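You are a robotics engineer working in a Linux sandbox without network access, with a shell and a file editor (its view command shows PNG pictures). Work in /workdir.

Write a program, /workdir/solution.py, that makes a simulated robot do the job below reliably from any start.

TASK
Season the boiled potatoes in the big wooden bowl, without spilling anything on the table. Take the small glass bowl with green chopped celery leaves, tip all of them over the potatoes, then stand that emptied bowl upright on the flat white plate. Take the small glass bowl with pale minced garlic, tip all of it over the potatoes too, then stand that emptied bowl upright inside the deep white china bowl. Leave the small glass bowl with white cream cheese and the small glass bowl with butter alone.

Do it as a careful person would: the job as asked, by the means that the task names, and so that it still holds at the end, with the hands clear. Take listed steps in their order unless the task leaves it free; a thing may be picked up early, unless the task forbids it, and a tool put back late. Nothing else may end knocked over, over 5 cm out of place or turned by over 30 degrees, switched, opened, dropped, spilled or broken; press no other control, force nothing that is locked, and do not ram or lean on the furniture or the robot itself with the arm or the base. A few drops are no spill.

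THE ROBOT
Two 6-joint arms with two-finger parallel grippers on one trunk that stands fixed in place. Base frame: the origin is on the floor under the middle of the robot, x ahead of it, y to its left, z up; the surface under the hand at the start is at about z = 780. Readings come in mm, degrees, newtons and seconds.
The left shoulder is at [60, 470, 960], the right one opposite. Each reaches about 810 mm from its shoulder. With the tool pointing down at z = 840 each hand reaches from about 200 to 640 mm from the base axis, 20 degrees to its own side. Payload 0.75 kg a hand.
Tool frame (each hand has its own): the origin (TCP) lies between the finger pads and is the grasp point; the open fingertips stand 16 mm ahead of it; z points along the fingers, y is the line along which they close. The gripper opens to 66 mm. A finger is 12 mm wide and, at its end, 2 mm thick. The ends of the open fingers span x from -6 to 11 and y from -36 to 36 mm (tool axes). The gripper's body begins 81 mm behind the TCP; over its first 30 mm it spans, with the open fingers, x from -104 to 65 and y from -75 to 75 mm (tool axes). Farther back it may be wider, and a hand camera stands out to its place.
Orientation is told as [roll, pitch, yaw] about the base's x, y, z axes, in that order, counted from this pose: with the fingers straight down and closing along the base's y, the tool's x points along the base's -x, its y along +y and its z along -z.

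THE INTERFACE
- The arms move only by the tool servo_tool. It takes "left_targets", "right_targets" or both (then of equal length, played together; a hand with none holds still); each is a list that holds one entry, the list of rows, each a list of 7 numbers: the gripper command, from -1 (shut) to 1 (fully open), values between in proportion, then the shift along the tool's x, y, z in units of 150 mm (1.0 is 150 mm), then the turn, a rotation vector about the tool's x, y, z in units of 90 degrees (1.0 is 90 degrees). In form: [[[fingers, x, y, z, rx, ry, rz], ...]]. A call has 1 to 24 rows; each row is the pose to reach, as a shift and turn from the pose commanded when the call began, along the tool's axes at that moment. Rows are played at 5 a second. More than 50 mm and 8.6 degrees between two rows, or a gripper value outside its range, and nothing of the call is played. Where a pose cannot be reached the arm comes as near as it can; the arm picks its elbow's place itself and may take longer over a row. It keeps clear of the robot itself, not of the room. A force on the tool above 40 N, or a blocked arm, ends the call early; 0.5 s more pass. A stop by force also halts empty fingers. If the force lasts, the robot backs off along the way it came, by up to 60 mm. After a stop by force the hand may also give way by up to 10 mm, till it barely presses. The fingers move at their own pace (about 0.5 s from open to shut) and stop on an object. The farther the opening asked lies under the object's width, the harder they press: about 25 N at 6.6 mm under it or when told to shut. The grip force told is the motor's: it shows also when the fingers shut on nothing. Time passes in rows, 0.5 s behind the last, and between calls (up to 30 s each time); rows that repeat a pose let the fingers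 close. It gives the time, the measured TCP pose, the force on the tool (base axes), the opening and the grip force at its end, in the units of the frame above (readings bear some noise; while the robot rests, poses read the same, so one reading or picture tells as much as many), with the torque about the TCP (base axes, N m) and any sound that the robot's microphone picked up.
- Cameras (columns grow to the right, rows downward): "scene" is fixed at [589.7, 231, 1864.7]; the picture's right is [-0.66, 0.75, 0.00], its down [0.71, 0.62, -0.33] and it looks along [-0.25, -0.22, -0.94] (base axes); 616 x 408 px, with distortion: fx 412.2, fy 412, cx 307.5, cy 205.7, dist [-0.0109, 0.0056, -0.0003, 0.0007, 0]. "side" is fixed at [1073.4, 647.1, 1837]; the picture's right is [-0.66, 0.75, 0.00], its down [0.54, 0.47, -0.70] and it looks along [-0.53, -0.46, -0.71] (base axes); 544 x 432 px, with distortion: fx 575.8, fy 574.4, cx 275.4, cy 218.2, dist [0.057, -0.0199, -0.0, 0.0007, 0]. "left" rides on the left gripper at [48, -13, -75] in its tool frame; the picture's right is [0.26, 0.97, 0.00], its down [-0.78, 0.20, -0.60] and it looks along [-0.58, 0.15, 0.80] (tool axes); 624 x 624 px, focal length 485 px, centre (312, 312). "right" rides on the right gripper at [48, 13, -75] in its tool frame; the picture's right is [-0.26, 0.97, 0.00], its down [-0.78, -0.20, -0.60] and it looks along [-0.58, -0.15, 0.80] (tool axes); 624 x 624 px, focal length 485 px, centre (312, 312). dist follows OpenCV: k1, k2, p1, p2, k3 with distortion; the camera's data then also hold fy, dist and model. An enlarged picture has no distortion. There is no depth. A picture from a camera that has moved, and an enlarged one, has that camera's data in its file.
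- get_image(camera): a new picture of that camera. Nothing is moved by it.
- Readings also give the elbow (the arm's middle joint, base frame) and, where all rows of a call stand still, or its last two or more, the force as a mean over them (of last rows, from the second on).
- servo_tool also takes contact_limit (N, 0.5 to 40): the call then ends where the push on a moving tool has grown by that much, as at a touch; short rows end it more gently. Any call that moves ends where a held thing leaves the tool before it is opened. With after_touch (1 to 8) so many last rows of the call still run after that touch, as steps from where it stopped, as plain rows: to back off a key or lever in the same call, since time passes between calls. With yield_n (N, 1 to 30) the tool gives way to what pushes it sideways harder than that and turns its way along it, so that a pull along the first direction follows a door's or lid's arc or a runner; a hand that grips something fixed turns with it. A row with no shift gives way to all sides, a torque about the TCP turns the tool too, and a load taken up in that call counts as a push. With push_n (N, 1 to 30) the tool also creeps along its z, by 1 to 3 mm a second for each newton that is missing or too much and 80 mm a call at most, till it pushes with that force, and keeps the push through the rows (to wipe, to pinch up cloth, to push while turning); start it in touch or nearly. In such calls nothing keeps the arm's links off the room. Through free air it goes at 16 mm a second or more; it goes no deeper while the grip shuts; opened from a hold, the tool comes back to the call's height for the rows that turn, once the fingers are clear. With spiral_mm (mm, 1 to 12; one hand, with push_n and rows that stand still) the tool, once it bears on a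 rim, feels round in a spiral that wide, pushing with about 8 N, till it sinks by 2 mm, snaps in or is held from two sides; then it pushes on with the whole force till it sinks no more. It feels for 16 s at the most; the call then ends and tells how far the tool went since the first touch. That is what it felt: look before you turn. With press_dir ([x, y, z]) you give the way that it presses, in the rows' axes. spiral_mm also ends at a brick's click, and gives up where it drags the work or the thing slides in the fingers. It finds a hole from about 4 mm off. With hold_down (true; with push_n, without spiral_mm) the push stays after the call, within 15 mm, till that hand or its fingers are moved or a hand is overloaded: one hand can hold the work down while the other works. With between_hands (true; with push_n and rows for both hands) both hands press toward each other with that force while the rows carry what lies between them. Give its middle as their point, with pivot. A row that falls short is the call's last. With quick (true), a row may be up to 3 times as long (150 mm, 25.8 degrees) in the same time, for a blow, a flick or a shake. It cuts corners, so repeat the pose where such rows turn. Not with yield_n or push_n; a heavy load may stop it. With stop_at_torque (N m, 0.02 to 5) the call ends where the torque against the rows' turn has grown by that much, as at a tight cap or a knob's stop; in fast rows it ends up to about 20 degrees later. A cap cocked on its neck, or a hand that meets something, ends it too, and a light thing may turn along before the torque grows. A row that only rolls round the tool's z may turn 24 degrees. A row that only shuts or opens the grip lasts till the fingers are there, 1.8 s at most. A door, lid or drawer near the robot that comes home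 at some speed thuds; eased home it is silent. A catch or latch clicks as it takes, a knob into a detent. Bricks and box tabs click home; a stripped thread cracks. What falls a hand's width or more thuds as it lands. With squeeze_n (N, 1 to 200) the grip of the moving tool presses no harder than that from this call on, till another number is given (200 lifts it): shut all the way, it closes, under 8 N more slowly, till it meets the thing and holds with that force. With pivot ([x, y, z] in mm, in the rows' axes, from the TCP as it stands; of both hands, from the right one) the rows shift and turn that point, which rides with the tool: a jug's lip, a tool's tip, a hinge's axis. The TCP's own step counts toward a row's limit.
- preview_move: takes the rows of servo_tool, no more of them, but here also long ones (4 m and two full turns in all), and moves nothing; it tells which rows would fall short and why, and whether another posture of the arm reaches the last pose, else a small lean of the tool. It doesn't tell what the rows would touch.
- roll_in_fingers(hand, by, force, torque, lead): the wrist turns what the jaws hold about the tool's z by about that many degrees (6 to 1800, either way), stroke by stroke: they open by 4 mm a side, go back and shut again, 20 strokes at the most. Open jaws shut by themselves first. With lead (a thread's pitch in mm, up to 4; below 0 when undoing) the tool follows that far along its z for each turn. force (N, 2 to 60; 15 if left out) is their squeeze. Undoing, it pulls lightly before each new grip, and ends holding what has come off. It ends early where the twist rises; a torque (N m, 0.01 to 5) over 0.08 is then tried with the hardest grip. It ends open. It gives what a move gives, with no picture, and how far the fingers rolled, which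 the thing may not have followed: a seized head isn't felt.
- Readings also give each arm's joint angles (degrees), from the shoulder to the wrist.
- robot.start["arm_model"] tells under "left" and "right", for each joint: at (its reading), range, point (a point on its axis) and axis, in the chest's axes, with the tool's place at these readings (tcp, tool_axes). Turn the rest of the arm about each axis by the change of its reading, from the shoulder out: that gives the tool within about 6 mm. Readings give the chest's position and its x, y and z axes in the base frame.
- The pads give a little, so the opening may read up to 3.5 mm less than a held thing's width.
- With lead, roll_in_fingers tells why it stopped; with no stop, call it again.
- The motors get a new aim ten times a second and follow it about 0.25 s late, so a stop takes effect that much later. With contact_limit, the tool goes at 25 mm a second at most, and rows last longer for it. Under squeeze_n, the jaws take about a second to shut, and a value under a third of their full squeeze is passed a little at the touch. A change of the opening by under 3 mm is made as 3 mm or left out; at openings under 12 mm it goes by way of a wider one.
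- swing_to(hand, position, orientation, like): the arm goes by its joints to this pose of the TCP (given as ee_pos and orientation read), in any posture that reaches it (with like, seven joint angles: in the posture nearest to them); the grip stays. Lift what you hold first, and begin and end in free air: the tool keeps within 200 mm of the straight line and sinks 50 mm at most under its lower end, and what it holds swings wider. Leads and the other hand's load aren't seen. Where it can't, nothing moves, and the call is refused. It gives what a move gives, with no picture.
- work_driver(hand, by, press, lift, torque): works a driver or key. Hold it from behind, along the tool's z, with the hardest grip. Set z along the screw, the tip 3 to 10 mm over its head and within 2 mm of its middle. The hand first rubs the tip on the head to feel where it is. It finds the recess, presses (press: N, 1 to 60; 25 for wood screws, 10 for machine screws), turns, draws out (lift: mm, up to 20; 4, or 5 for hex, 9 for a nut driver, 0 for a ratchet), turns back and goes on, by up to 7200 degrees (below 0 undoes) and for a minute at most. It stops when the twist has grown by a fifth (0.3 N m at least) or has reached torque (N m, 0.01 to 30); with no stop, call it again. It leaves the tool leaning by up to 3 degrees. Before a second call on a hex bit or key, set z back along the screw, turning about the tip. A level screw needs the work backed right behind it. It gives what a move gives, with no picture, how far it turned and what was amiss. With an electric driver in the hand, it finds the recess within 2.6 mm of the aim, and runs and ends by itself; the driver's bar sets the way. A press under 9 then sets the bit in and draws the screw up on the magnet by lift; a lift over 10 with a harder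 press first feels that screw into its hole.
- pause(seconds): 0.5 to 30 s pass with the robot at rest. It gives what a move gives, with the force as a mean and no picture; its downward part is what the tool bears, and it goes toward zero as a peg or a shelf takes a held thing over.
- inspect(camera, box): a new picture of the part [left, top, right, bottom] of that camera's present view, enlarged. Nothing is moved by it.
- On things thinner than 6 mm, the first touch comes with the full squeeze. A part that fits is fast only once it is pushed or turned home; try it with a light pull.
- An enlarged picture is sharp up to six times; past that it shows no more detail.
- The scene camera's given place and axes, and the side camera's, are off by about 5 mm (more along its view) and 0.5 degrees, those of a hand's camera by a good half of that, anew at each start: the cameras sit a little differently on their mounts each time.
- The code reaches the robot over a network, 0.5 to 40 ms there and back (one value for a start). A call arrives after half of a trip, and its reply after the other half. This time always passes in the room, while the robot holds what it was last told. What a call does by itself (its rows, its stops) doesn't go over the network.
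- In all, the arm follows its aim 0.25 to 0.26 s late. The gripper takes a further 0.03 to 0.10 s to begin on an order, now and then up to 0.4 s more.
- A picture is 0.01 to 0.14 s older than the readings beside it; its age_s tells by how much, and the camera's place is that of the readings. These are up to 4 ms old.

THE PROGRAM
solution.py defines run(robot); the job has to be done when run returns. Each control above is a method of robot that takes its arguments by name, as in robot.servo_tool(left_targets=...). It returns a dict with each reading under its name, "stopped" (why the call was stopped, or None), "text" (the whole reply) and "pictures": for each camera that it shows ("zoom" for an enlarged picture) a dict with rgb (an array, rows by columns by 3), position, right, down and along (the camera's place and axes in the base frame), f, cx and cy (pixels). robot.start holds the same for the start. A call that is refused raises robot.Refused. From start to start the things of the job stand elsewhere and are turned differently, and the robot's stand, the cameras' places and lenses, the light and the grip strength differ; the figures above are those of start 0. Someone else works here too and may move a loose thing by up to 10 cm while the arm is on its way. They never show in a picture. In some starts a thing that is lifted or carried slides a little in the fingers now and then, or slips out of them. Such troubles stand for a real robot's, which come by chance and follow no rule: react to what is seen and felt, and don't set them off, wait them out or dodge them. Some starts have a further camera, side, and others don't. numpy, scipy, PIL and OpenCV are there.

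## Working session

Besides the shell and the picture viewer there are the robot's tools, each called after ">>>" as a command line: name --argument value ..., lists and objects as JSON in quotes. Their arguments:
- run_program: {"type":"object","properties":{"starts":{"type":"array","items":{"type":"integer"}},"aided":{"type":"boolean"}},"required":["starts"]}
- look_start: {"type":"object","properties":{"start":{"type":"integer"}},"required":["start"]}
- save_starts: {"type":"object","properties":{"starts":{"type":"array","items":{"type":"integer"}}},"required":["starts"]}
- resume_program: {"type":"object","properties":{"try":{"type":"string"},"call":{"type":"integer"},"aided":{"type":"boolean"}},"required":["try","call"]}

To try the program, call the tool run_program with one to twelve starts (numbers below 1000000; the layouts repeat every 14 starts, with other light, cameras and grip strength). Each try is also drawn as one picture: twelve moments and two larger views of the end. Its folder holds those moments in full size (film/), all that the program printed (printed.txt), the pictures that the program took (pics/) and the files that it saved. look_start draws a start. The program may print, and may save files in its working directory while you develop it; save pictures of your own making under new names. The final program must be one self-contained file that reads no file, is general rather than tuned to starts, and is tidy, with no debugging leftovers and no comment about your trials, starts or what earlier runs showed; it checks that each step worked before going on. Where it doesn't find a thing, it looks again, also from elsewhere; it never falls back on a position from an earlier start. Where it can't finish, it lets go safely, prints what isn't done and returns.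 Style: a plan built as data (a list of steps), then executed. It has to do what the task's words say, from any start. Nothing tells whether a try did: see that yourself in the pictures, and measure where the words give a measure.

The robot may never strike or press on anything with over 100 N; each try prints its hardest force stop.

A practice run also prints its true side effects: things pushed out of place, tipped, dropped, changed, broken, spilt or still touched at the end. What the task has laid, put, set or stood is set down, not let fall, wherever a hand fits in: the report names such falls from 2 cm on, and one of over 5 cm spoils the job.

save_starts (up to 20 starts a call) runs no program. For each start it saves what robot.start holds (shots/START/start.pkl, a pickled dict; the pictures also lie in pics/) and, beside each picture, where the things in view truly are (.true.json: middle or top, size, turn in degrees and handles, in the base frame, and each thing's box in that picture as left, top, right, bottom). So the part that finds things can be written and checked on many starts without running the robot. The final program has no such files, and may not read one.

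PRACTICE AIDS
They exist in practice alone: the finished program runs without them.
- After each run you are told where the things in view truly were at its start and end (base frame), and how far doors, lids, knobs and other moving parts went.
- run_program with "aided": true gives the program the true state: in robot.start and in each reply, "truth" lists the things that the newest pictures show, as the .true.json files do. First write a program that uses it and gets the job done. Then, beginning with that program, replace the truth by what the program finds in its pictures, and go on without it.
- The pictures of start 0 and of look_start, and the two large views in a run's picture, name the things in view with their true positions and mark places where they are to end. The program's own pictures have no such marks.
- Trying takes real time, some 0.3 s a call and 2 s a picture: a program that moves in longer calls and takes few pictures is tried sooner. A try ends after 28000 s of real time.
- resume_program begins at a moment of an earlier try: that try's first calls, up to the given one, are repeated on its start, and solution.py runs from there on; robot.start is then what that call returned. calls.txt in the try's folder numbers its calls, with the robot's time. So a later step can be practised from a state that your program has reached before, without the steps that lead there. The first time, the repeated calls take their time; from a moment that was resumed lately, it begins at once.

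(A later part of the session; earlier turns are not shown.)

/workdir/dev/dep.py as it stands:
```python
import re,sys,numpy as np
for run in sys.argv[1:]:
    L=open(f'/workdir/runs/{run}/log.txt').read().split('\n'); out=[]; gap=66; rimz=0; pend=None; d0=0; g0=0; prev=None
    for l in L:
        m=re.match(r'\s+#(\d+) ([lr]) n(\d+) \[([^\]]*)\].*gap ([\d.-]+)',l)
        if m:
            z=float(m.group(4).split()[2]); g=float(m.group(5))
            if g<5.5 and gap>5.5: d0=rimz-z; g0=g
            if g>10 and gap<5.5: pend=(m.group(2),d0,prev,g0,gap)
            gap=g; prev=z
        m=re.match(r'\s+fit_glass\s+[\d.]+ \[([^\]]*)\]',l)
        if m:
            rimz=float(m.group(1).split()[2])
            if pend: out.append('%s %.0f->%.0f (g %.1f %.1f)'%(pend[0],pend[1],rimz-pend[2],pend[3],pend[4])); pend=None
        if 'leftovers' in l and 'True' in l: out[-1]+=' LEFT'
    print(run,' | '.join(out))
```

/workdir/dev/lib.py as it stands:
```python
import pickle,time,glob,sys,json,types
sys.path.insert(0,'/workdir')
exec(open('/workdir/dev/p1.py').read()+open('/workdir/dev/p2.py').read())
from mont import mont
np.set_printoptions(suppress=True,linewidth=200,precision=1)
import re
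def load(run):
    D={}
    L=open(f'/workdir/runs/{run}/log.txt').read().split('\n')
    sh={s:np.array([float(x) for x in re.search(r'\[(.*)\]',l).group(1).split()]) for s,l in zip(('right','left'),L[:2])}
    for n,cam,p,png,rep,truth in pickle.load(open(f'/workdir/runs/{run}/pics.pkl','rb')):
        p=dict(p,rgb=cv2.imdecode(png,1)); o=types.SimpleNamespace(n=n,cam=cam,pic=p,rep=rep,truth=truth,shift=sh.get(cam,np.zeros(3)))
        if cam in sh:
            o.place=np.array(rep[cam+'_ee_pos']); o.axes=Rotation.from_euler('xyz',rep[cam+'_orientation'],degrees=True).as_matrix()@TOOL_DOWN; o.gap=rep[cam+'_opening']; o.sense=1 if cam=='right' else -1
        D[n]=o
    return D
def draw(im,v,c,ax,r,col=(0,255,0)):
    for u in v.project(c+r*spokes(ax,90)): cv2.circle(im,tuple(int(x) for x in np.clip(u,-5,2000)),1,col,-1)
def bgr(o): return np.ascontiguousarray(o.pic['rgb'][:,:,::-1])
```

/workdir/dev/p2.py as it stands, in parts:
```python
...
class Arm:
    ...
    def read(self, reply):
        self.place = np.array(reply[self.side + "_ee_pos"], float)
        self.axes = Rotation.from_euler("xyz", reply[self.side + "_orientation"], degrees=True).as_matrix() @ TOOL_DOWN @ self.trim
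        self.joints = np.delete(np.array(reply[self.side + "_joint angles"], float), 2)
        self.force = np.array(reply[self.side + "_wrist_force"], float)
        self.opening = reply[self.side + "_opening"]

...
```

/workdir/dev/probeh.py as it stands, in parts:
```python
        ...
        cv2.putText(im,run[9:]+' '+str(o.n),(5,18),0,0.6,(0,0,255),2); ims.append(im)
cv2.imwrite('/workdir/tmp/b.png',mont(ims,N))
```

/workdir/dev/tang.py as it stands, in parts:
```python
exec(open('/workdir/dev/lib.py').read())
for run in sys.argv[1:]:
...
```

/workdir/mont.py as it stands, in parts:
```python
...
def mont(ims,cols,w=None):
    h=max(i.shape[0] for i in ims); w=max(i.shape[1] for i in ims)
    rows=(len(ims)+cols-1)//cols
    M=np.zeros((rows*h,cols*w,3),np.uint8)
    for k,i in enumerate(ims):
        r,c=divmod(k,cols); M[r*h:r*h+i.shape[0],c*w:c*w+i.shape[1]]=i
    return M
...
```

>>> run_program --starts '[48,49,50,51,52,53,54,55,56,57,58,59]' --aided true

```text
start 48: the program ran to its end; ended at 163 s after 104 calls; force stops 0; side effects: none; picture: runs/062_start48/film.png
truly, at the start (base frame, mm): small glass bowl middle [550.0, -180.0, 801.0], turned -90.0 degrees; wooden bowl middle [530.0, 50.0, 822.0], turned -90.0 degrees; side plate middle [395.0, -190.0, 790.0], turned -90.0 degrees; small glass bowl middle [534.0, 372.0, 801.0], turned -26.0 degrees; serving dish middle [361.0, 325.0, 814.0], turned -64.0 degrees; serving spoon middle [434.0, 46.0, 845.0], turned -134.0 degrees; potato piece middle [487.0, -9.0, 800.0], turned -90.0 degrees; potato piece middle [457.0, 61.0, 798.0], turned -89.0 degrees; potato piece middle [481.0, 48.0, 815.0], turned -97.0 degrees; potato piece middle [473.0, 31.0, 798.0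], turned -93.0 degrees; potato piece middle [509.0, 10.0, 814.0], turned -89.0 degrees; potato piece middle [504.0, -25.0, 801.0], turned -92.0 degrees; potato piece middle [471.0, 75.0, 795.0], turned -89.0 degrees; potato piece middle [520.0, 95.0, 814.0], turned -86.0 degrees; potato piece middle [494.0, 12.0, 794.0], turned -98.0 degrees; potato piece middle [531.0, -11.0, 814.0], turned -83.0 degrees
truly, at the end (base frame, mm): small glass bowl middle [388.0, -195.0, 807.0], turned -81.0 degrees; wooden bowl middle [530.0, 50.0, 822.0], turned -90.0 degrees; side plate middle [395.0, -190.0, 790.0], turned -90.0 degrees; small glass bowl middle [350.0, 322.0, 809.0], turned -50.0 degrees; serving dish middle [351.0, 330.0, 814.0], turned -65.0 degrees; dish cloth middle [601.0, -651.0, 769.0], its own corners [[434.0, -523.0, 769.0], [471.0, -807.0, 769.0], [759.0, -775.0, 769.0], [721.0, -490.0, 770.0]], 100% lying open; teaspoon middle [620.0, 750.0, 787.0], turned -78.0 degrees
Both bowls are emptied over the potatoes and stand in their places.

start 49: the program ran to its end; ended at 160 s after 103 calls; force stops 0; side effects: none; picture: runs/062_start49/film.png
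truly, at the start (base frame, mm): small glass bowl middle [600.0, -230.0, 801.0], turned -90.0 degrees; wooden bowl middle [580.0, 0.0, 822.0], turned -90.0 degrees; side plate middle [445.0, -240.0, 790.0], turned -90.0 degrees; small glass bowl middle [588.0, 363.0, 801.0], turned -141.0 degrees; serving dish middle [407.0, 279.0, 814.0], turned -162.0 degrees; serving spoon middle [484.0, -4.0, 845.0], turned -134.0 degrees; potato piece middle [507.0, 11.0, 798.0], turned -89.0 degrees; potato piece middle [521.0, 25.0, 795.0], turned -89.0 degrees; potato piece middle [531.0, -3.0, 815.0], turned -97.0 degrees; potato piece middle [522.0, -20.0, 798.0], turned -93.0 degrees; potato piece middle [532.0, 5.0, 796.0], turned -92.0 degrees; potato piece middle [570.0, 45.0, 814.0], turned -86.0 degrees; potato piece middle [552.0, 24.0, 797.0], turned -91.0 degrees; potato piece middle [563.0, 0.0, 811.0], turned -85.0 degrees
truly, at the end (base frame, mm): small glass bowl middle [435.0, -254.0, 807.0], turned -87.0 degrees; wooden bowl middle [580.0, 0.0, 822.0], turned -90.0 degrees; side plate middle [445.0, -240.0, 790.0], turned -90.0 degrees; small glass bowl middle [415.0, 288.0, 809.0], turned -176.0 degrees; serving dish middle [406.0, 287.0, 814.0], turned -157.0 degrees; teaspoon middle [670.0, 700.0, 787.0], turned -78.0 degrees; dish cloth middle [651.0, -701.0, 769.0], its own corners [[484.0, -573.0, 769.0], [521.0, -858.0, 769.0], [809.0, -825.0, 769.0], [771.0, -540.0, 770.0]], 100% lying open
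Both bowls are emptied over the potatoes and stand in their places.

start 50: the program ran to its end; ended at 160 s after 103 calls; force stops 0; side effects: none; picture: runs/062_start50/film.png
truly, at the start (base frame, mm): small glass bowl middle [600.0, -180.0, 801.0], turned -90.0 degrees; wooden bowl middle [580.0, 50.0, 822.0], turned -90.0 degrees; side plate middle [445.0, -190.0, 790.0], turned -90.0 degrees; small glass bowl middle [593.0, 293.0, 801.0], turned -13.0 degrees; serving dish middle [410.0, 364.0, 814.0], turned 73.0 degrees; serving spoon middle [484.0, 46.0, 845.0], turned -134.0 degrees; potato piece middle [507.0, 61.0, 798.0], turned -89.0 degrees; potato piece middle [521.0, 75.0, 795.0], turned -89.0 degrees; potato piece middle [531.0, 47.0, 815.0], turned -97.0 degrees; potato piece middle [537.0, -10.0, 800.0], turned -90.0 degrees; potato piece middle [570.0, 95.0, 814.0], turned -86.0 degrees; potato piece middle [523.0, 30.0, 798.0], turned -93.0 degrees; potato piece middle [554.0, -25.0, 801.0], turned -92.0 degrees; potato piece middle [552.0, 74.0, 797.0], turned -91.0 degrees; potato piece middle [559.0, 10.0, 814.0], turned -89.0 degrees; potato piece middle [563.0, 50.0, 811.0], turned -85.0 degrees
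truly, at the end (base frame, mm): small glass bowl middle [439.0, -184.0, 807.0], turned -82.0 degrees; wooden bowl middle [580.0, 50.0, 822.0], turned -90.0 degrees; side plate middle [445.0, -190.0, 790.0], turned -90.0 degrees; small glass bowl middle [400.0, 357.0, 809.0], turned -32.0 degrees; serving dish middle [400.0, 366.0, 814.0], turned 71.0 degrees; dish cloth middle [651.0, -651.0, 769.0], its own corners [[484.0, -523.0, 769.0], [521.0, -808.0, 769.0], [809.0, -775.0, 769.0], [771.0, -490.0, 770.0]], 100% lying open; teaspoon middle [670.0, 750.0, 787.0], turned -78.0 degrees
Both bowls are emptied over the potatoes and stand in their places.

start 51: the program ran to its end; ended at 162 s after 101 calls; force stops 0; side effects: none; picture: runs/062_start51/film.png
truly, at the start (base frame, mm): small glass bowl middle [550.0, -230.0, 801.0], turned -90.0 degrees; wooden bowl middle [530.0, 0.0, 822.0], turned -90.0 degrees; side plate middle [395.0, -240.0, 790.0], turned -90.0 degrees; small glass bowl middle [530.0, 257.0, 801.0], turned 130.0 degrees; serving dish middle [380.0, 240.0, 814.0], turned -90.0 degrees; serving spoon middle [434.0, -4.0, 845.0], turned -134.0 degrees; potato piece middle [457.0, 11.0, 798.0], turned -89.0 degrees; potato piece middle [471.0, 25.0, 795.0], turned -89.0 degrees; potato piece middle [481.0, -3.0, 815.0], turned -97.0 degrees; potato piece middle [520.0, 45.0, 814.0], turned -86.0 degrees; potato piece middle [487.0, -60.0, 800.0], turned -90.0 degrees; potato piece middle [472.0, -20.0, 798.0], turned -93.0 degrees; potato piece middle [509.0, -40.0, 814.0], turned -89.0 degrees; potato piece middle [504.0, -75.0, 801.0], turned -92.0 degrees; potato piece middle [502.0, 24.0, 797.0], turned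 -91.0 degrees; potato piece middle [494.0, -38.0, 794.0], turned -98.0 degrees
truly, at the end (base frame, mm): small glass bowl middle [379.0, -237.0, 807.0], turned -63.0 degrees; wooden bowl middle [530.0, 0.0, 822.0], turned -90.0 degrees; side plate middle [395.0, -240.0, 790.0], turned -90.0 degrees; small glass bowl middle [367.0, 238.0, 809.0], turned 116.0 degrees; serving dish middle [372.0, 246.0, 814.0], turned -91.0 degrees; dish cloth middle [601.0, -701.0, 769.0], its own corners [[434.0, -573.0, 769.0], [471.0, -858.0, 769.0], [759.0, -825.0, 769.0], [721.0, -540.0, 770.0]], 100% lying open; teaspoon middle [620.0, 700.0, 787.0], turned -78.0 degrees
Both bowls are emptied over the potatoes and stand in their places.

start 52: the program ran to its end; ended at 160 s after 99 calls; force stops 0; side effects: none; picture: runs/062_start52/film.png
truly, at the start (base frame, mm): small glass bowl middle [600.0, -230.0, 801.0], turned -90.0 degrees; wooden bowl middle [580.0, 0.0, 822.0], turned -90.0 degrees; side plate middle [426.0, -287.0, 790.0], turned -102.0 degrees; small glass bowl middle [584.0, 313.0, 801.0], turned 74.0 degrees; serving dish middle [417.0, 321.0, 814.0], turned 1.0 degrees; serving spoon middle [484.0, -4.0, 845.0], turned -134.0 degrees; potato piece middle [507.0, 11.0, 798.0], turned -89.0 degrees; potato piece middle [522.0, -20.0, 798.0], turned -93.0 degrees; potato piece middle [531.0, -3.0, 815.0], turned -97.0 degrees; potato piece middle [537.0, -60.0, 800.0], turned -90.0 degrees; potato piece middle [559.0, -40.0, 814.0], turned -89.0 degrees; potato piece middle [554.0, -75.0, 801.0], turned -92.0 degrees; potato piece middle [544.0, -38.0, 794.0], turned -98.0 degrees; potato piece middle [521.0, 25.0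, 795.0], turned -89.0 degrees; potato piece middle [548.0, -22.0, 794.0], turned -89.0 degrees; potato piece middle [563.0, 0.0, 811.0], turned -85.0 degrees
truly, at the end (base frame, mm): small glass bowl middle [425.0, -285.0, 807.0], turned -72.0 degrees; wooden bowl middle [580.0, 0.0, 822.0], turned -90.0 degrees; side plate middle [426.0, -287.0, 790.0], turned -102.0 degrees; small glass bowl middle [414.0, 319.0, 809.0], turned 72.0 degrees; serving dish middle [411.0, 325.0, 814.0], turned 2.0 degrees; dish cloth middle [651.0, -701.0, 769.0], its own corners [[484.0, -573.0, 769.0], [521.0, -858.0, 769.0], [809.0, -825.0, 769.0], [771.0, -540.0, 770.0]], 100% lying open
Both bowls are emptied over the potatoes and stand in their places.

start 53: the program ran to its end; ended at 303 s after 178 calls; force stops 0; side effects: garlic bowl tipped; picture: runs/062_start53/film.png
truly, at the start (base frame, mm): small glass bowl middle [600.0, -180.0, 801.0], turned -90.0 degrees; wooden bowl middle [580.0, 50.0, 822.0], turned -90.0 degrees; side plate middle [445.0, -190.0, 790.0], turned -90.0 degrees; small glass bowl middle [590.0, 359.0, 801.0], turned -176.0 degrees; serving dish middle [428.0, 317.0, 814.0], turned -56.0 degrees; serving spoon middle [484.0, 46.0, 845.0], turned -134.0 degrees; potato piece middle [507.0, 61.0, 798.0], turned -89.0 degrees; potato piece middle [521.0, 75.0, 795.0], turned -89.0 degrees; potato piece middle [531.0, 48.0, 815.0], turned -97.0 degrees; potato piece middle [570.0, 95.0, 814.0], turned -86.0 degrees; potato piece middle [523.0, 31.0, 798.0], turned -93.0 degrees; potato piece middle [552.0, 74.0, 797.0], turned -91.0 degrees; potato piece middle [563.0, 50.0, 811.0], turned -85.0 degrees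; dish cloth middle [651.0, -651.0, 769.0], its own corners [[484.0, -523.0, 769.0], [521.0, -807.0, 769.0], [809.0, -775.0, 769.0], [771.0, -490.0, 770.0]], 100% lying open; potato piece middle [584.0, 72.0, 809.0], turned -97.0 degrees; potato piece middle [559.0, 10.0, 814.0], turned -89.0 degrees
truly, at the end (base frame, mm): small glass bowl middle [448.0, -194.0, 807.0], turned -79.0 degrees; wooden bowl middle [580.0, 50.0, 822.0], turned -90.0 degrees; side plate middle [445.0, -190.0, 790.0], turned -90.0 degrees; small glass bowl middle [431.0, 403.0, 820.0], turned -171.0 degrees; serving dish middle [407.0, 422.0, 814.0], turned -57.0 degrees; dish cloth middle [651.0, -651.0, 769.0], its own corners [[484.0, -523.0, 769.0], [521.0, -807.0, 769.0], [809.0, -775.0, 769.0], [771.0, -490.0, 770.0]], 100% lying open; teaspoon middle [670.0, 750.0, 787.0], turned -78.0 degrees
truly, parts that move: kitchen scale tare button slides from 0 (shut) to 2 (open) mm: -0 at the start, -0 to -0 on the way, -0 at the end
Trouble: the china bowl wasn't where it had been seen.
Trouble: something is left in the garlic bowl.
Trouble: the fingers didn't get the glass bowl's wall.
Trouble: the fingers didn't get the glass bowl's wall.
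Trouble: no upright glass bowl shows under the hand.
Trouble: no upright glass bowl shows under the hand.
Trouble: no upright glass bowl shows under the hand.
Trouble: no upright glass bowl shows under the hand.
Not done: take the garlic bowl; tip the garlic over the potatoes; stand the garlic bowl in the china bowl; see that the celery bowl is still on the plate; see that the garlic bowl is still in the china bowl; get the last bits out of the garlic bowl.

start 54: the program ran to its end; ended at 221 s after 142 calls; force stops 0; side effects: none; picture: runs/062_start54/film.png
truly, at the start (base frame, mm): small glass bowl middle [550.0, -230.0, 801.0], turned -90.0 degrees; wooden bowl middle [530.0, 0.0, 822.0], turned -90.0 degrees; side plate middle [395.0, -240.0, 790.0], turned -90.0 degrees; small glass bowl middle [540.0, 230.0, 801.0], turned -90.0 degrees; serving dish middle [402.0, 280.0, 814.0], turned -88.0 degrees; serving spoon middle [434.0, -4.0, 845.0], turned -134.0 degrees; potato piece middle [457.0, 11.0, 798.0], turned -89.0 degrees; potato piece middle [471.0, 25.0, 795.0], turned -89.0 degrees; potato piece middle [481.0, -2.0, 815.0], turned -97.0 degrees; potato piece middle [520.0, 45.0, 814.0], turned -86.0 degrees; potato piece middle [473.0, -19.0, 798.0], turned -93.0 degrees; potato piece middle [502.0, 24.0, 797.0], turned -91.0 degrees; potato piece middle [513.0, 0.0, 811.0], turned -85.0 degrees; potato piece middle [509.0, -40.0, 814.0], turned -89.0 degrees; potato piece middle [534.0, 22.0, 809.0], turned -97.0 degrees; potato piece middle [498.0, -21.0, 794.0], turned -89.0 degrees
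truly, at the end (base frame, mm): small glass bowl middle [395.0, -245.0, 807.0], turned -75.0 degrees; wooden bowl middle [530.0, 0.0, 822.0], turned -90.0 degrees; side plate middle [395.0, -240.0, 790.0], turned -90.0 degrees; small glass bowl middle [389.0, 288.0, 809.0], turned 22.0 degrees; serving dish middle [388.0, 290.0, 814.0], turned -90.0 degrees; teaspoon middle [620.0, 700.0, 787.0], turned -78.0 degrees; dish cloth middle [601.0, -701.0, 769.0], its own corners [[434.0, -573.0, 769.0], [471.0, -857.0, 769.0], [759.0, -825.0, 769.0], [721.0, -540.0, 770.0]], 100% lying open
truly, parts that move: kitchen scale tare button slides from 0 (shut) to 2 (open) mm: -0 at the start, -0 to -0 on the way, -0 at the end; salt spout flap turns from 0 (shut) to 55 (open) degrees: -0 at the start, -0 to -0 on the way, -0 at the end
Trouble: the garlic bowl has slid in the fingers.
Both bowls are emptied over the potatoes and stand in their places.

start 55: the program ran to its end; ended at 160 s after 104 calls; force stops 0; side effects: none; picture: runs/062_start55/film.png
truly, at the start (base frame, mm): small glass bowl middle [600.0, -180.0, 801.0], turned -90.0 degrees; wooden bowl middle [580.0, 50.0, 822.0], turned -90.0 degrees; side plate middle [425.0, -238.0, 790.0], turned -100.0 degrees; small glass bowl middle [590.0, 264.0, 801.0], turned -170.0 degrees; serving dish middle [426.0, 400.0, 814.0], turned -78.0 degrees; serving spoon middle [484.0, 46.0, 845.0], turned -134.0 degrees; potato piece middle [507.0, 61.0, 798.0], turned -89.0 degrees; potato piece middle [531.0, 47.0, 815.0], turned -97.0 degrees; potato piece middle [521.0, 75.0, 795.0], turned -89.0 degrees; potato piece middle [523.0, 30.0, 798.0], turned -93.0 degrees; potato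 piece middle [570.0, 95.0, 814.0], turned -86.0 degrees; potato piece middle [552.0, 74.0, 797.0], turned -91.0 degrees; potato piece middle [563.0, 50.0, 811.0], turned -85.0 degrees; potato piece middle [559.0, 10.0, 814.0], turned -89.0 degrees; potato piece middle [584.0, 72.0, 809.0], turned -97.0 degrees; potato piece middle [537.0, -10.0, 800.0], turned -90.0 degrees
truly, at the end (base frame, mm): small glass bowl middle [422.0, -243.0, 807.0], turned -74.0 degrees; wooden bowl middle [580.0, 50.0, 822.0], turned -90.0 degrees; side plate middle [425.0, -238.0, 790.0], turned -100.0 degrees; small glass bowl middle [422.0, 398.0, 809.0], turned 174.0 degrees; serving dish middle [419.0, 403.0, 814.0], turned -78.0 degrees; dish cloth middle [651.0, -651.0, 769.0], its own corners [[484.0, -523.0, 769.0], [521.0, -808.0, 769.0], [809.0, -775.0, 769.0], [771.0, -490.0, 770.0]], 100% lying open; teaspoon middle [670.0, 750.0, 787.0], turned -78.0 degrees
Both bowls are emptied over the potatoes and stand in their places.

start 56: the program ran to its end; ended at 165 s after 100 calls; force stops 0; side effects: none; picture: runs/062_start56/film.png
truly, at the start (base frame, mm): small glass bowl middle [550.0, -230.0, 801.0], turned -90.0 degrees; wooden bowl middle [530.0, 0.0, 822.0], turned -90.0 degrees; side plate middle [388.0, -296.0, 790.0], turned 93.0 degrees; small glass bowl middle [541.0, 316.0, 801.0], turned -7.0 degrees; serving dish middle [371.0, 265.0, 814.0], turned 61.0 degrees; serving spoon middle [434.0, -4.0, 845.0], turned -134.0 degrees; potato piece middle [457.0, 11.0, 798.0], turned -89.0 degrees; potato piece middle [471.0, 25.0, 795.0], turned -89.0 degrees; potato piece middle [481.0, -2.0, 815.0], turned -97.0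 degrees; potato piece middle [520.0, 45.0, 814.0], turned -86.0 degrees; potato piece middle [487.0, -59.0, 800.0], turned -90.0 degrees; potato piece middle [473.0, -19.0, 798.0], turned -93.0 degrees; potato piece middle [502.0, 24.0, 797.0], turned -91.0 degrees; potato piece middle [504.0, -75.0, 801.0], turned -92.0 degrees; potato piece middle [509.0, -40.0, 814.0], turned -89.0 degrees; potato piece middle [513.0, 0.0, 811.0], turned -85.0 degrees
truly, at the end (base frame, mm): small glass bowl middle [381.0, -283.0, 807.0], turned -67.0 degrees; wooden bowl middle [530.0, 0.0, 822.0], turned -90.0 degrees; side plate middle [388.0, -296.0, 790.0], turned 93.0 degrees; small glass bowl middle [373.0, 259.0, 809.0], turned -37.0 degrees; serving dish middle [370.0, 267.0, 814.0], turned 64.0 degrees; dish cloth middle [601.0, -701.0, 769.0], its own corners [[434.0, -573.0, 769.0], [471.0, -857.0, 769.0], [759.0, -825.0, 769.0], [721.0, -540.0, 770.0]], 100% lying open
truly, parts that move: salt spout flap turns from 0 (shut) to 55 (open) degrees: -0 at the start, -0 to -0 on the way, -0 at the end
Both bowls are emptied over the potatoes and stand in their places.

start 57: the program ran to its end; ended at 162 s after 98 calls; force stops 0; side effects: none; picture: runs/062_start57/film.png
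truly, at the start (base frame, mm): small glass bowl middle [500.0, -230.0, 801.0], turned -90.0 degrees; wooden bowl middle [480.0, 0.0, 822.0], turned -90.0 degrees; side plate middle [345.0, -240.0, 790.0], turned -90.0 degrees; small glass bowl middle [490.0, 230.0, 801.0], turned -90.0 degrees; serving dish middle [330.0, 312.0, 814.0], turned -25.0 degrees; serving spoon middle [384.0, -4.0, 845.0], turned -134.0 degrees; potato piece middle [437.0, -59.0, 800.0], turned -90.0 degrees; potato piece middle [431.0, -2.0, 815.0], turned -97.0 degrees; potato piece middle [423.0, -19.0, 798.0], turned -93.0 degrees; potato piece middle [459.0, -40.0, 814.0], turned -89.0 degrees; potato piece middle [454.0, -75.0, 801.0], turned -92.0 degrees; potato piece middle [407.0, 11.0, 798.0], turned -89.0 degrees; potato piece middle [444.0, -38.0, 794.0], turned -98.0 degrees; potato piece middle [481.0, -61.0, 814.0], turned -83.0 degrees; potato piece middle [421.0, 25.0, 795.0], turned -89.0 degrees; potato piece middle [489.0, -93.0, 807.0], turned -90.0 degrees
truly, at the end (base frame, mm): small glass bowl middle [336.0, -233.0, 807.0], turned -53.0 degrees; wooden bowl middle [480.0, 0.0, 822.0], turned -90.0 degrees; side plate middle [345.0, -240.0, 790.0], turned -90.0 degrees; small glass bowl middle [325.0, 313.0, 809.0], turned -7.0 degrees; serving dish middle [319.0, 314.0, 814.0], turned -26.0 degrees; dish cloth middle [551.0, -701.0, 769.0], its own corners [[384.0, -573.0, 769.0], [421.0, -857.0, 769.0], [709.0, -825.0, 769.0], [671.0, -540.0, 770.0]], 100% lying open
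truly, parts that move: salt spout flap turns from 0 (shut) to 55 (open) degrees: -0 at the start, -0 to -0 on the way, -0 at the end
Both bowls are emptied over the potatoes and stand in their places.

start 58: the program ran to its end; ended at 164 s after 100 calls; force stops 0; side effects: none; picture: runs/062_start58/film.png
truly, at the start (base frame, mm): small glass bowl middle [550.0, -230.0, 801.0], turned -90.0 degrees; wooden bowl middle [530.0, 0.0, 822.0], turned -90.0 degrees; side plate middle [372.0, -261.0, 790.0], turned -89.0 degrees; small glass bowl middle [543.0, 277.0, 801.0], turned -84.0 degrees; serving dish middle [358.0, 255.0, 814.0], turned 161.0 degrees; serving spoon middle [434.0, -4.0, 845.0], turned -134.0 degrees; potato piece middle [457.0, 11.0, 798.0], turned -89.0 degrees; potato piece middle [481.0, -2.0, 815.0], turned -97.0 degrees; potato piece middle [487.0, -59.0, 800.0], turned -90.0 degrees; potato piece middle [473.0, -19.0, 798.0], turned -93.0 degrees; potato piece middle [520.0, 45.0, 814.0], turned -86.0 degrees; potato piece middle [509.0, -40.0, 814.0], turned -89.0 degrees; potato piece middle [504.0, -75.0, 801.0], turned -92.0 degrees; potato piece middle [494.0, -38.0, 794.0], turned -98.0 degrees; potato piece middle [482.0, 5.0, 796.0], turned -92.0 degrees; potato piece middle [502.0, 24.0, 797.0], turned -91.0 degrees
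truly, at the end (base frame, mm): small glass bowl middle [379.0, -267.0, 807.0], turned -65.0 degrees; wooden bowl middle [530.0, 0.0, 822.0], turned -90.0 degrees; side plate middle [372.0, -261.0, 790.0], turned -90.0 degrees; small glass bowl middle [357.0, 251.0, 809.0], turned -120.0 degrees; serving dish middle [355.0, 258.0, 814.0], turned 161.0 degrees; teaspoon middle [620.0, 700.0, 787.0], turned -78.0 degrees; dish cloth middle [601.0, -701.0, 769.0], its own corners [[434.0, -573.0, 769.0], [471.0, -857.0, 769.0], [759.0, -825.0, 769.0], [721.0, -540.0, 770.0]], 100% lying open
truly, parts that move: kitchen scale tare button slides from 0 (shut) to 2 (open) mm: -0 at the start, -0 to -0 on the way, -0 at the end; salt spout flap turns from 0 (shut) to 55 (open) degrees: -0 at the start, -0 to -0 on the way, -0 at the end
Both bowls are emptied over the potatoes and stand in their places.

start 59: the program ran to its end; ended at 378 s after 226 calls; force stops 0; side effects: none; picture: runs/062_start59/film.png
truly, at the start (base frame, mm): small glass bowl middle [550.0, -230.0, 801.0], turned -90.0 degrees; wooden bowl middle [530.0, 0.0, 822.0], turned -90.0 degrees; side plate middle [395.0, -240.0, 790.0], turned -90.0 degrees; small glass bowl middle [545.0, 264.0, 801.0], turned 3.0 degrees; serving dish middle [366.0, 296.0, 814.0], turned -111.0 degrees; serving spoon middle [434.0, -4.0, 845.0], turned -134.0 degrees; potato piece middle [487.0, -59.0, 800.0], turned -90.0 degrees; potato piece middle [457.0, 11.0, 798.0], turned -89.0 degrees; potato piece middle [481.0, -2.0, 815.0], turned -97.0 degrees; potato piece middle [473.0, -19.0, 798.0], turned -93.0 degrees; potato piece middle [504.0, -75.0, 801.0], turned -92.0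 degrees; potato piece middle [509.0, -40.0, 814.0], turned -89.0 degrees; potato piece middle [471.0, 25.0, 795.0], turned -89.0 degrees; potato piece middle [520.0, 45.0, 814.0], turned -86.0 degrees; potato piece middle [494.0, -38.0, 794.0], turned -98.0 degrees; potato piece middle [531.0, -61.0, 814.0], turned -83.0 degrees
truly, at the end (base frame, mm): small glass bowl middle [394.0, -246.0, 807.0], turned -69.0 degrees; wooden bowl middle [530.0, 0.0, 822.0], turned -90.0 degrees; side plate middle [395.0, -240.0, 790.0], turned -90.0 degrees; small glass bowl middle [347.0, 310.0, 811.0], turned 23.0 degrees; serving dish middle [339.0, 320.0, 814.0], turned -114.0 degrees; dish cloth middle [601.0, -701.0, 769.0], its own corners [[434.0, -573.0, 769.0], [471.0, -857.0, 769.0], [759.0, -825.0, 769.0], [721.0, -540.0, 770.0]], 100% lying open; teaspoon middle [620.0, 700.0, 787.0], turned -78.0 degrees
truly, parts that move: kitchen scale tare button slides from 0 (shut) to 2 (open) mm: -0 at the start, -0 to -0 on the way, -0 at the end; salt spout flap turns from 0 (shut) to 55 (open) degrees: -0 at the start, -0 to -0 on the way, -0 at the end
Trouble: something is left in the garlic bowl.
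Trouble: the fingers didn't get the glass bowl's wall.
Trouble: the fingers didn't get the glass bowl's wall.
Trouble: the fingers didn't get the glass bowl's wall.
Trouble: the fingers didn't get the glass bowl's wall.
Trouble: the fingers didn't get the glass bowl's wall.
Trouble: the fingers didn't get the glass bowl's wall.
Not done: take the garlic bowl; tip the garlic over the potatoes; stand the garlic bowl in the china bowl; see that the celery bowl is still on the plate; see that the garlic bowl is still in the china bowl; get the last bits out of the garlic bowl.
```

```bash
cd /workdir && R=$(for s in $(seq 48 59); do echo 062_start$s; done); python3 dev/dep.py $R; python3 dev/specks.py $R; for s in 53 59; do echo == $s; awk '/leftovers.*True/{f=1} f' runs/062_start$s/log.txt | grep -v -E 'match_vessel|inspect|PIC get_image scene|choose_az|match_ring|match_glass' | head -42 | cut -c1-190 | sed 's/q \[.*\] res/res/; s/glass\[[0-9]*,-[0-9]*,[0-9]*\]\/[0-9]*//; s/woode\[[^ ]* //; s/plate\[[^ ]* //' | grep -E '^  #|!!|fit_' | head -30; done
```

```text
062_start48 r -5->8 (g 4.0 4.0) | l -5->8 (g 4.0 4.0)
062_start49 r -4->8 (g 3.7 3.0) | l -5->9 (g 3.0 3.0)
062_start50 r -2->7 (g 3.7 3.1) | l -6->7 (g 3.1 3.1)
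062_start51 r 5->4 (g 3.9 2.8) | l 8->9 (g 3.9 4.2)
062_start52 r -7->-7 (g 3.4 2.7) | l -1->9 (g 4.2 3.4)
062_start53 r -3->9 (g 2.9 2.6) | l -4->11 (g 3.7 3.3) LEFT | l -6->-11 (g 0.0 0.0)
062_start54 r -4->11 (g 4.1 3.8) | l 6->9 (g 4.8 2.4) | l -6->10 (g 3.4 2.9)
062_start55 r -4->9 (g 3.4 2.5) | l -4->10 (g 2.9 3.1)
062_start56 r 8->2 (g 3.8 3.1) | l 9->6 (g 4.3 4.3)
062_start57 r -5->2 (g 4.0 2.9) | l -4->6 (g 4.0 2.7)
062_start58 r -4->2 (g 3.6 2.9) | l -5->5 (g 3.1 3.1)
062_start59 r -6->5 (g 3.2 2.9) | l 8->4 (g 4.8 3.4) LEFT
062_start48 []
062_start49 []
062_start50 []
062_start51 []
062_start52 []
062_start53 []
062_start54 []
062_start55 []
062_start56 [([-74.0, -384.0], 0.09)]
062_start57 []
062_start58 []
062_start59 []
== 53
!! Setback('something is left in the garlic bowl')
  #102 l n33 [ 390.   660.  1102.3] lag [ 0.1 -0.5 -3.9] [-1.   0.  -0.7] F [-13.7  -9.4  -9.8] gap 65.8 res -6.0 t 166
  #107 l n34 [403.4 462.3 935. ] lag [1.3 1.5 4.8] [-0.5 -0.5  0.2] F [ 0.4 -0.4  4.7] gap 65.8 res 4.4 t 175
  #108 PIC get_image left  glass[420,413,809]/0 servi[419,420,814]/0
    fit_glass  0.87 [413.8 414.4 827.3] ax[ 0.5 -0.5]
  #109 l n6 [374.  441.2 883. ] lag [ 2.  -1.4  6. ] [-0.8 -0.7 -0.3] F [1.6 0.7 6.7] gap 33.9 res 5.8 t 177
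  #110 l n2 [375.1 441.8 861.7] lag [ 0.9 -1.3  5.6] [-0.8 -0.3 -0.2] F [1.4 1.3 6.5] gap 33.9 res 5.5 t 178
  #111 PIC get_image left  glass[420,413,809]/0 servi[419,420,814]/0
    fit_glass  0.58 [415.6 411.6 828. ] ax[-0.5  1.4]
  #112 l n2 [379.4 437.6 847. ] lag [ 0.9 -1.7  4.9] [-0.8 -0.1 -0.1] F [-0.7  1.5  6.5] gap 15.8 res 5.2 t 179
  #113 l n2 [382.9 436.1 833. ] lag [ 2.3 -1.8  4.9] [-0.7 -0.3  0. ] F [2.  0.3 7.7] gap 15.8 res 5.7 t 180
  #114 PIC get_image left  glass[420,413,809]/0 servi[419,420,814]/0
    fit_glass  0.32 [415.6 411.  826.8] ax[ 0.4 -0.1]
  #115 l n4 [383.3 435.6 831.7] lag [ 2.7 -2.3  3.6] [-0.7 -0.7  0.1] F [ 2.8 -0.2  5.5] gap 7.7 res 4.1 t 181
  #116 l n7 [383.2 435.4 831.6] lag [ 2.6 -2.5  3.5] [-0.6 -0.7  0. ] F [-1.2  0.9  6.4] gap 4.4 res 4.4 t 183
  #117 l n1 [382.2 434.3 826. ] lag [ 0.6 -1.9  6.6] [-0.5 -0.7  0.2] F [-4.4  1.9  8.7] gap 5.5 res 6.9 t 184
  #118 l n2 [390.1 430.8 818.2] lag [ 4.1 -2.9  9.8] [-0.7 -1.5  0.2] F [-2.7  1.6 13.9] gap 9.9 res 10.7 t 186
  #119 l n7 [390.5 430.5 818.1] lag [ 4.5 -3.2  9.7] [-0.8 -1.6  0.2] F [-4.8  1.4 13.8] gap 9.5 res 10.6 t 188
!! Setback("the fingers didn't get the glass bowl's wall")
  #120 l n4 [392.9 429.1 820.6] lag [ 6.9 -4.6 12.2] [-1.  -2.2  0.2] F [ 3.2 -1.4  1.3] gap 16.5 res 6.6 t 191
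  #121 l n8 [369.1 440.1 872.2] lag [-3.8 -3.2 -9.4] [-0.8  1.6 -0.1] F [ -0.2  -0.9 -10.6] gap 16.5 res -9.1 t 193
  #122 l n3 [369.1 441.2 931.7] lag [-3.8 -2.1 -9.9] [-0.7  1.7 -0.4] F [ 0.6 -0.9 -9.3] gap 65.6 res -8.8 t 194
  #124 l n32 [ 390.5  659.2 1103. ] lag [ 0.6 -1.3 -3.2] [-1.2 -0.2 -0.6] F [-14.   -8.8 -10.4] gap 65.6 res -5.9 t 202
  #129 l n34 [400.8 460.3 935.9] lag [ 0.1 -0.1  5.7] [-0.7 -0.3  0.3] F [1.3 0.1 7.6] gap 65.6 res 6.0 t 211
  #130 PIC get_image left  glass[419,412,811]/6 servi[412,422,814]/0
    fit_glass  0.80 [412.6 413.5 830. ] ax[-3.9  3.5]
  #131 l n6 [364.7 448.8 880.1] lag [ 0.9 -2.   5. ] [-0.9 -0.7  0.2] F [1.8 1.3 7. ] gap 33.7 res 5.4 t 213
  #132 l n2 [367.3 449.3 861. ] lag [ 1.3 -1.   4.8] [-0.5 -0.6  0.2] F [1.4 2.  7.4] gap 33.7 res 5.5 t 214
  #133 PIC get_image left  glass[419,412,811]/6 servi[412,422,814]/0
    fit_glass  0.41 [409.8 414.3 825.5] ax[-0.7  0.9]
== 59
!! Setback('something is left in the garlic bowl')
  #94 l n35 [ 388.1  659.6 1100.9] lag [-1.9 -0.8 -5. ] [-1.4 -0.2 -0.7] F [-14.6  -8.7 -11.9] gap 65.8 res -7.5 t 162
  #99 l n35 [362.3 349.7 936.4] lag [ 1.7 -0.7  3.7] [-0.8 -0.8  0.3] F [1.5 0.  6.3] gap 65.8 res 4.5 t 172
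  #100 PIC get_image left  glass[360,305,809]/0 servi[359,302,814]/0
    fit_glass  0.81 [360.4 304.6 830.2] ax[0.1 0.6]
  #101 l n6 [333.2 348.3 884.8] lag [ 2.4 -1.4  4.8] [-0.9 -0.9  0.2] F [ 2.5 -1.1  7. ] gap 33.8 res 5.3 t 174
  #102 l n2 [335.  346.9 864.7] lag [ 2.9 -0.1  5.4] [-0.9 -0.9  0.2] F [ 2.5 -0.5  7.5] gap 33.8 res 5.8 t 175
  #103 PIC get_image left  glass[360,305,809]/0 servi[359,302,814]/0
    fit_glass  0.64 [359.1 303.9 829.2] ax[-0.3  0.3]
  #104 l n2 [335.  340.5 848.3] lag [ 3.5 -1.   4.8] [-0.7 -0.9  0.1] F [4.3 0.2 6.2] gap 15.9 res 5.0 t 176
  #105 l n2 [336.9 337.4 835.3] lag [ 4.4 -2.5  6. ] [-0.7 -1.1  0.2] F [5.2 0.1 8. ] gap 15.6 res 6.3 t 177
  #106 PIC get_image left  glass[360,305,809]/1 servi[359,303,815]/1
    fit_glass  0.38 [359.2 304.5 828.5] ax[ 0.3 -0.1]
  #107 l n4 [335.7 336.9 833. ] lag [ 3.2 -3.   3.7] [-0.9 -0.7 -0. ] F [ 4.3 -1.3  4.5] gap 7.2 res 3.7 t 178
  #108 l n7 [335.5 337.1 832.8] lag [ 3.  -2.8  3.5] [-1.  -0.6  0.1] F [ 3.4 -2.5  6.5] gap 4.2 res 4.5 t 180
  #109 l n1 [338.7 337.1 827.9] lag [ 4.1 -2.4  6.8] [-0.9 -1.1  0.1] F [-1.   1.7 11.7] gap 5.7 res 8.3 t 181
  #110 l n1 [341.6 334.4 820.9] lag [ 6.4 -2.2 11. ] [-1.2 -2.   0.2] F [-5.3  2.5 19.8] gap 10.3 res 13.8 t 183
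  #111 l n7 [342.1 334.  820.8] lag [ 6.9 -2.6 10.9] [-1.2 -2.1  0.3] F [-3.5  2.7 20.1] gap 9.9 res 13.8 t 185
!! Setback("the fingers didn't get the glass bowl's wall")
  #112 l n4 [343.5 332.1 822.5] lag [ 8.3 -4.5 12.6] [-1.5 -2.4  0.3] F [-4.8 -0.5  0.3] gap 15.6 res 6.4 t 187
  #113 l n8 [321.9 349.  875.3] lag [-4.3 -0.7 -7.9] [-0.1  1.1 -0.1] F [-1.6 -0.8 -9.8] gap 15.9 res -8.0 t 189
  #114 l n3 [322.  350.4 935.2] lag [-4.2  0.7 -8. ] [-0.4  1.  -0.2] F [-1.6 -0.7 -9.6] gap 65.9 res -8.0 t 190
  #116 l n33 [ 388.2  659.4 1101.2] lag [-1.8 -1.  -4.7] [-1.2 -0.1 -0.6] F [-14.1  -9.6 -11. ] gap 65.9 res -6.9 t 198
  #121 l n35 [360.6 355.5 937.5] lag [1.9 0.5 4.8] [-0.9 -0.6  0.6] F [2.3 1.  8.1] gap 65.9 res 5.8 t 207
  #122 PIC get_image left  glass[358,308,809]/0 servi[352,311,814]/0
    fit_glass  0.83 [359.6 309.5 831.2] ax[-1.1 -1. ]
  #123 l n6 [329.7 349.  886.1] lag [ 2.5 -1.   4.8] [-1.1 -0.7 -0. ] F [3.1 0.6 6.2] gap 33.9 res 5.0 t 210
  #124 l n2 [331.4 346.7 866. ] lag [ 2.9 -1.5  4.3] [-1.  -0.8 -0.2] F [3.1 0.4 7. ] gap 33.9 res 5.1 t 210
  #125 PIC get_image left  glass[358,308,809]/0 servi[352,311,814]/0
    fit_glass  0.60 [356.8 306.8 830.1] ax[0.2 0.1]
```

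```bash
cd /workdir && cat > dev/left.py <<'E'
exec(open('/workdir/dev/lib.py').read())
ims=[]
for run in sys.argv[1:]:
    D=load(run); L=open(f'/workdir/runs/{run}/log.txt').read().split('\n')
    i=[k for k,l in enumerate(L) if 'leftovers' in l and 'True' in l][0]
    n=max(int(m.group(1)) for l in L[:i] for m in [re.match(r'\s+#(\d+) PIC',l)] if m)
    S=[o for o in D.values() if o.cam==D[n].cam and o.n<=n]
    for o in S[-4:]:
        I=np.asarray(o.pic['rgb'])[0:460,100:600]
        im=(255*(I/255.)**0.8).astype(np.uint8)[:,:,::-1].copy()
        im=cv2.resize(im,None,fx=0.9,fy=0.9,interpolation=cv2.INTER_AREA)
        cv2.putText(im,run[9:]+' '+str(o.n)+' g%.1f'%o.gap,(5,18),0,0.6,(0,0,255),2); ims.append(im)
cv2.imwrite('/workdir/tmp/b.png',mont(ims,4))
E
python3 dev/left.py 062_start53 062_start59; ls runs | sed 's/_start.*//' | uniq -c | tail -32 | tr '\n' ';'; python3 dev/dep.py $(ls runs | grep -E '^0(3[5-9]|4[0-2])_' | while read r; do [ -f runs/$r/log.txt ] && echo $r; done) 2>&1 | tail -24
```

```text
      1 031;      1 032;      1 033;     12 034;      1 035;      1 036;      1 037;      1 038;      1 039;      1 040;      1 041;      1 042;     12 043;      5 044;      1 045;      1 046;      1 047;      1 048;      1 049;      1 050;      1 051;      1 052;      2 053;      3 054;      3 055;      1 056;      1 057;      1 058;      1 059;      4 060;      4 061;     12 062;035_start0 r 10->10 (g 3.8 3.8) LEFT | r 10->10 (g 4.0 3.8) | l 10->11 (g 2.5 3.2)
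036_start21 r 9->11 (g 3.0 3.2) | l 9->8 (g 2.6 2.9)
037_start22 r -38->-140 (g 0.0 0.0) | r 9->8 (g 2.6 2.6) | l -49->-132 (g 0.0 0.0) | l 10->8 (g 3.0 3.3) LEFT | l 9->9 (g 4.1 4.1)
038_start35 r 7->8 (g 2.9 2.9) | l 8->10 (g 3.5 4.0)
039_start24 
040_start30 
041_start24 
042_start24 r -126->10 (g 4.0 4.0)
```

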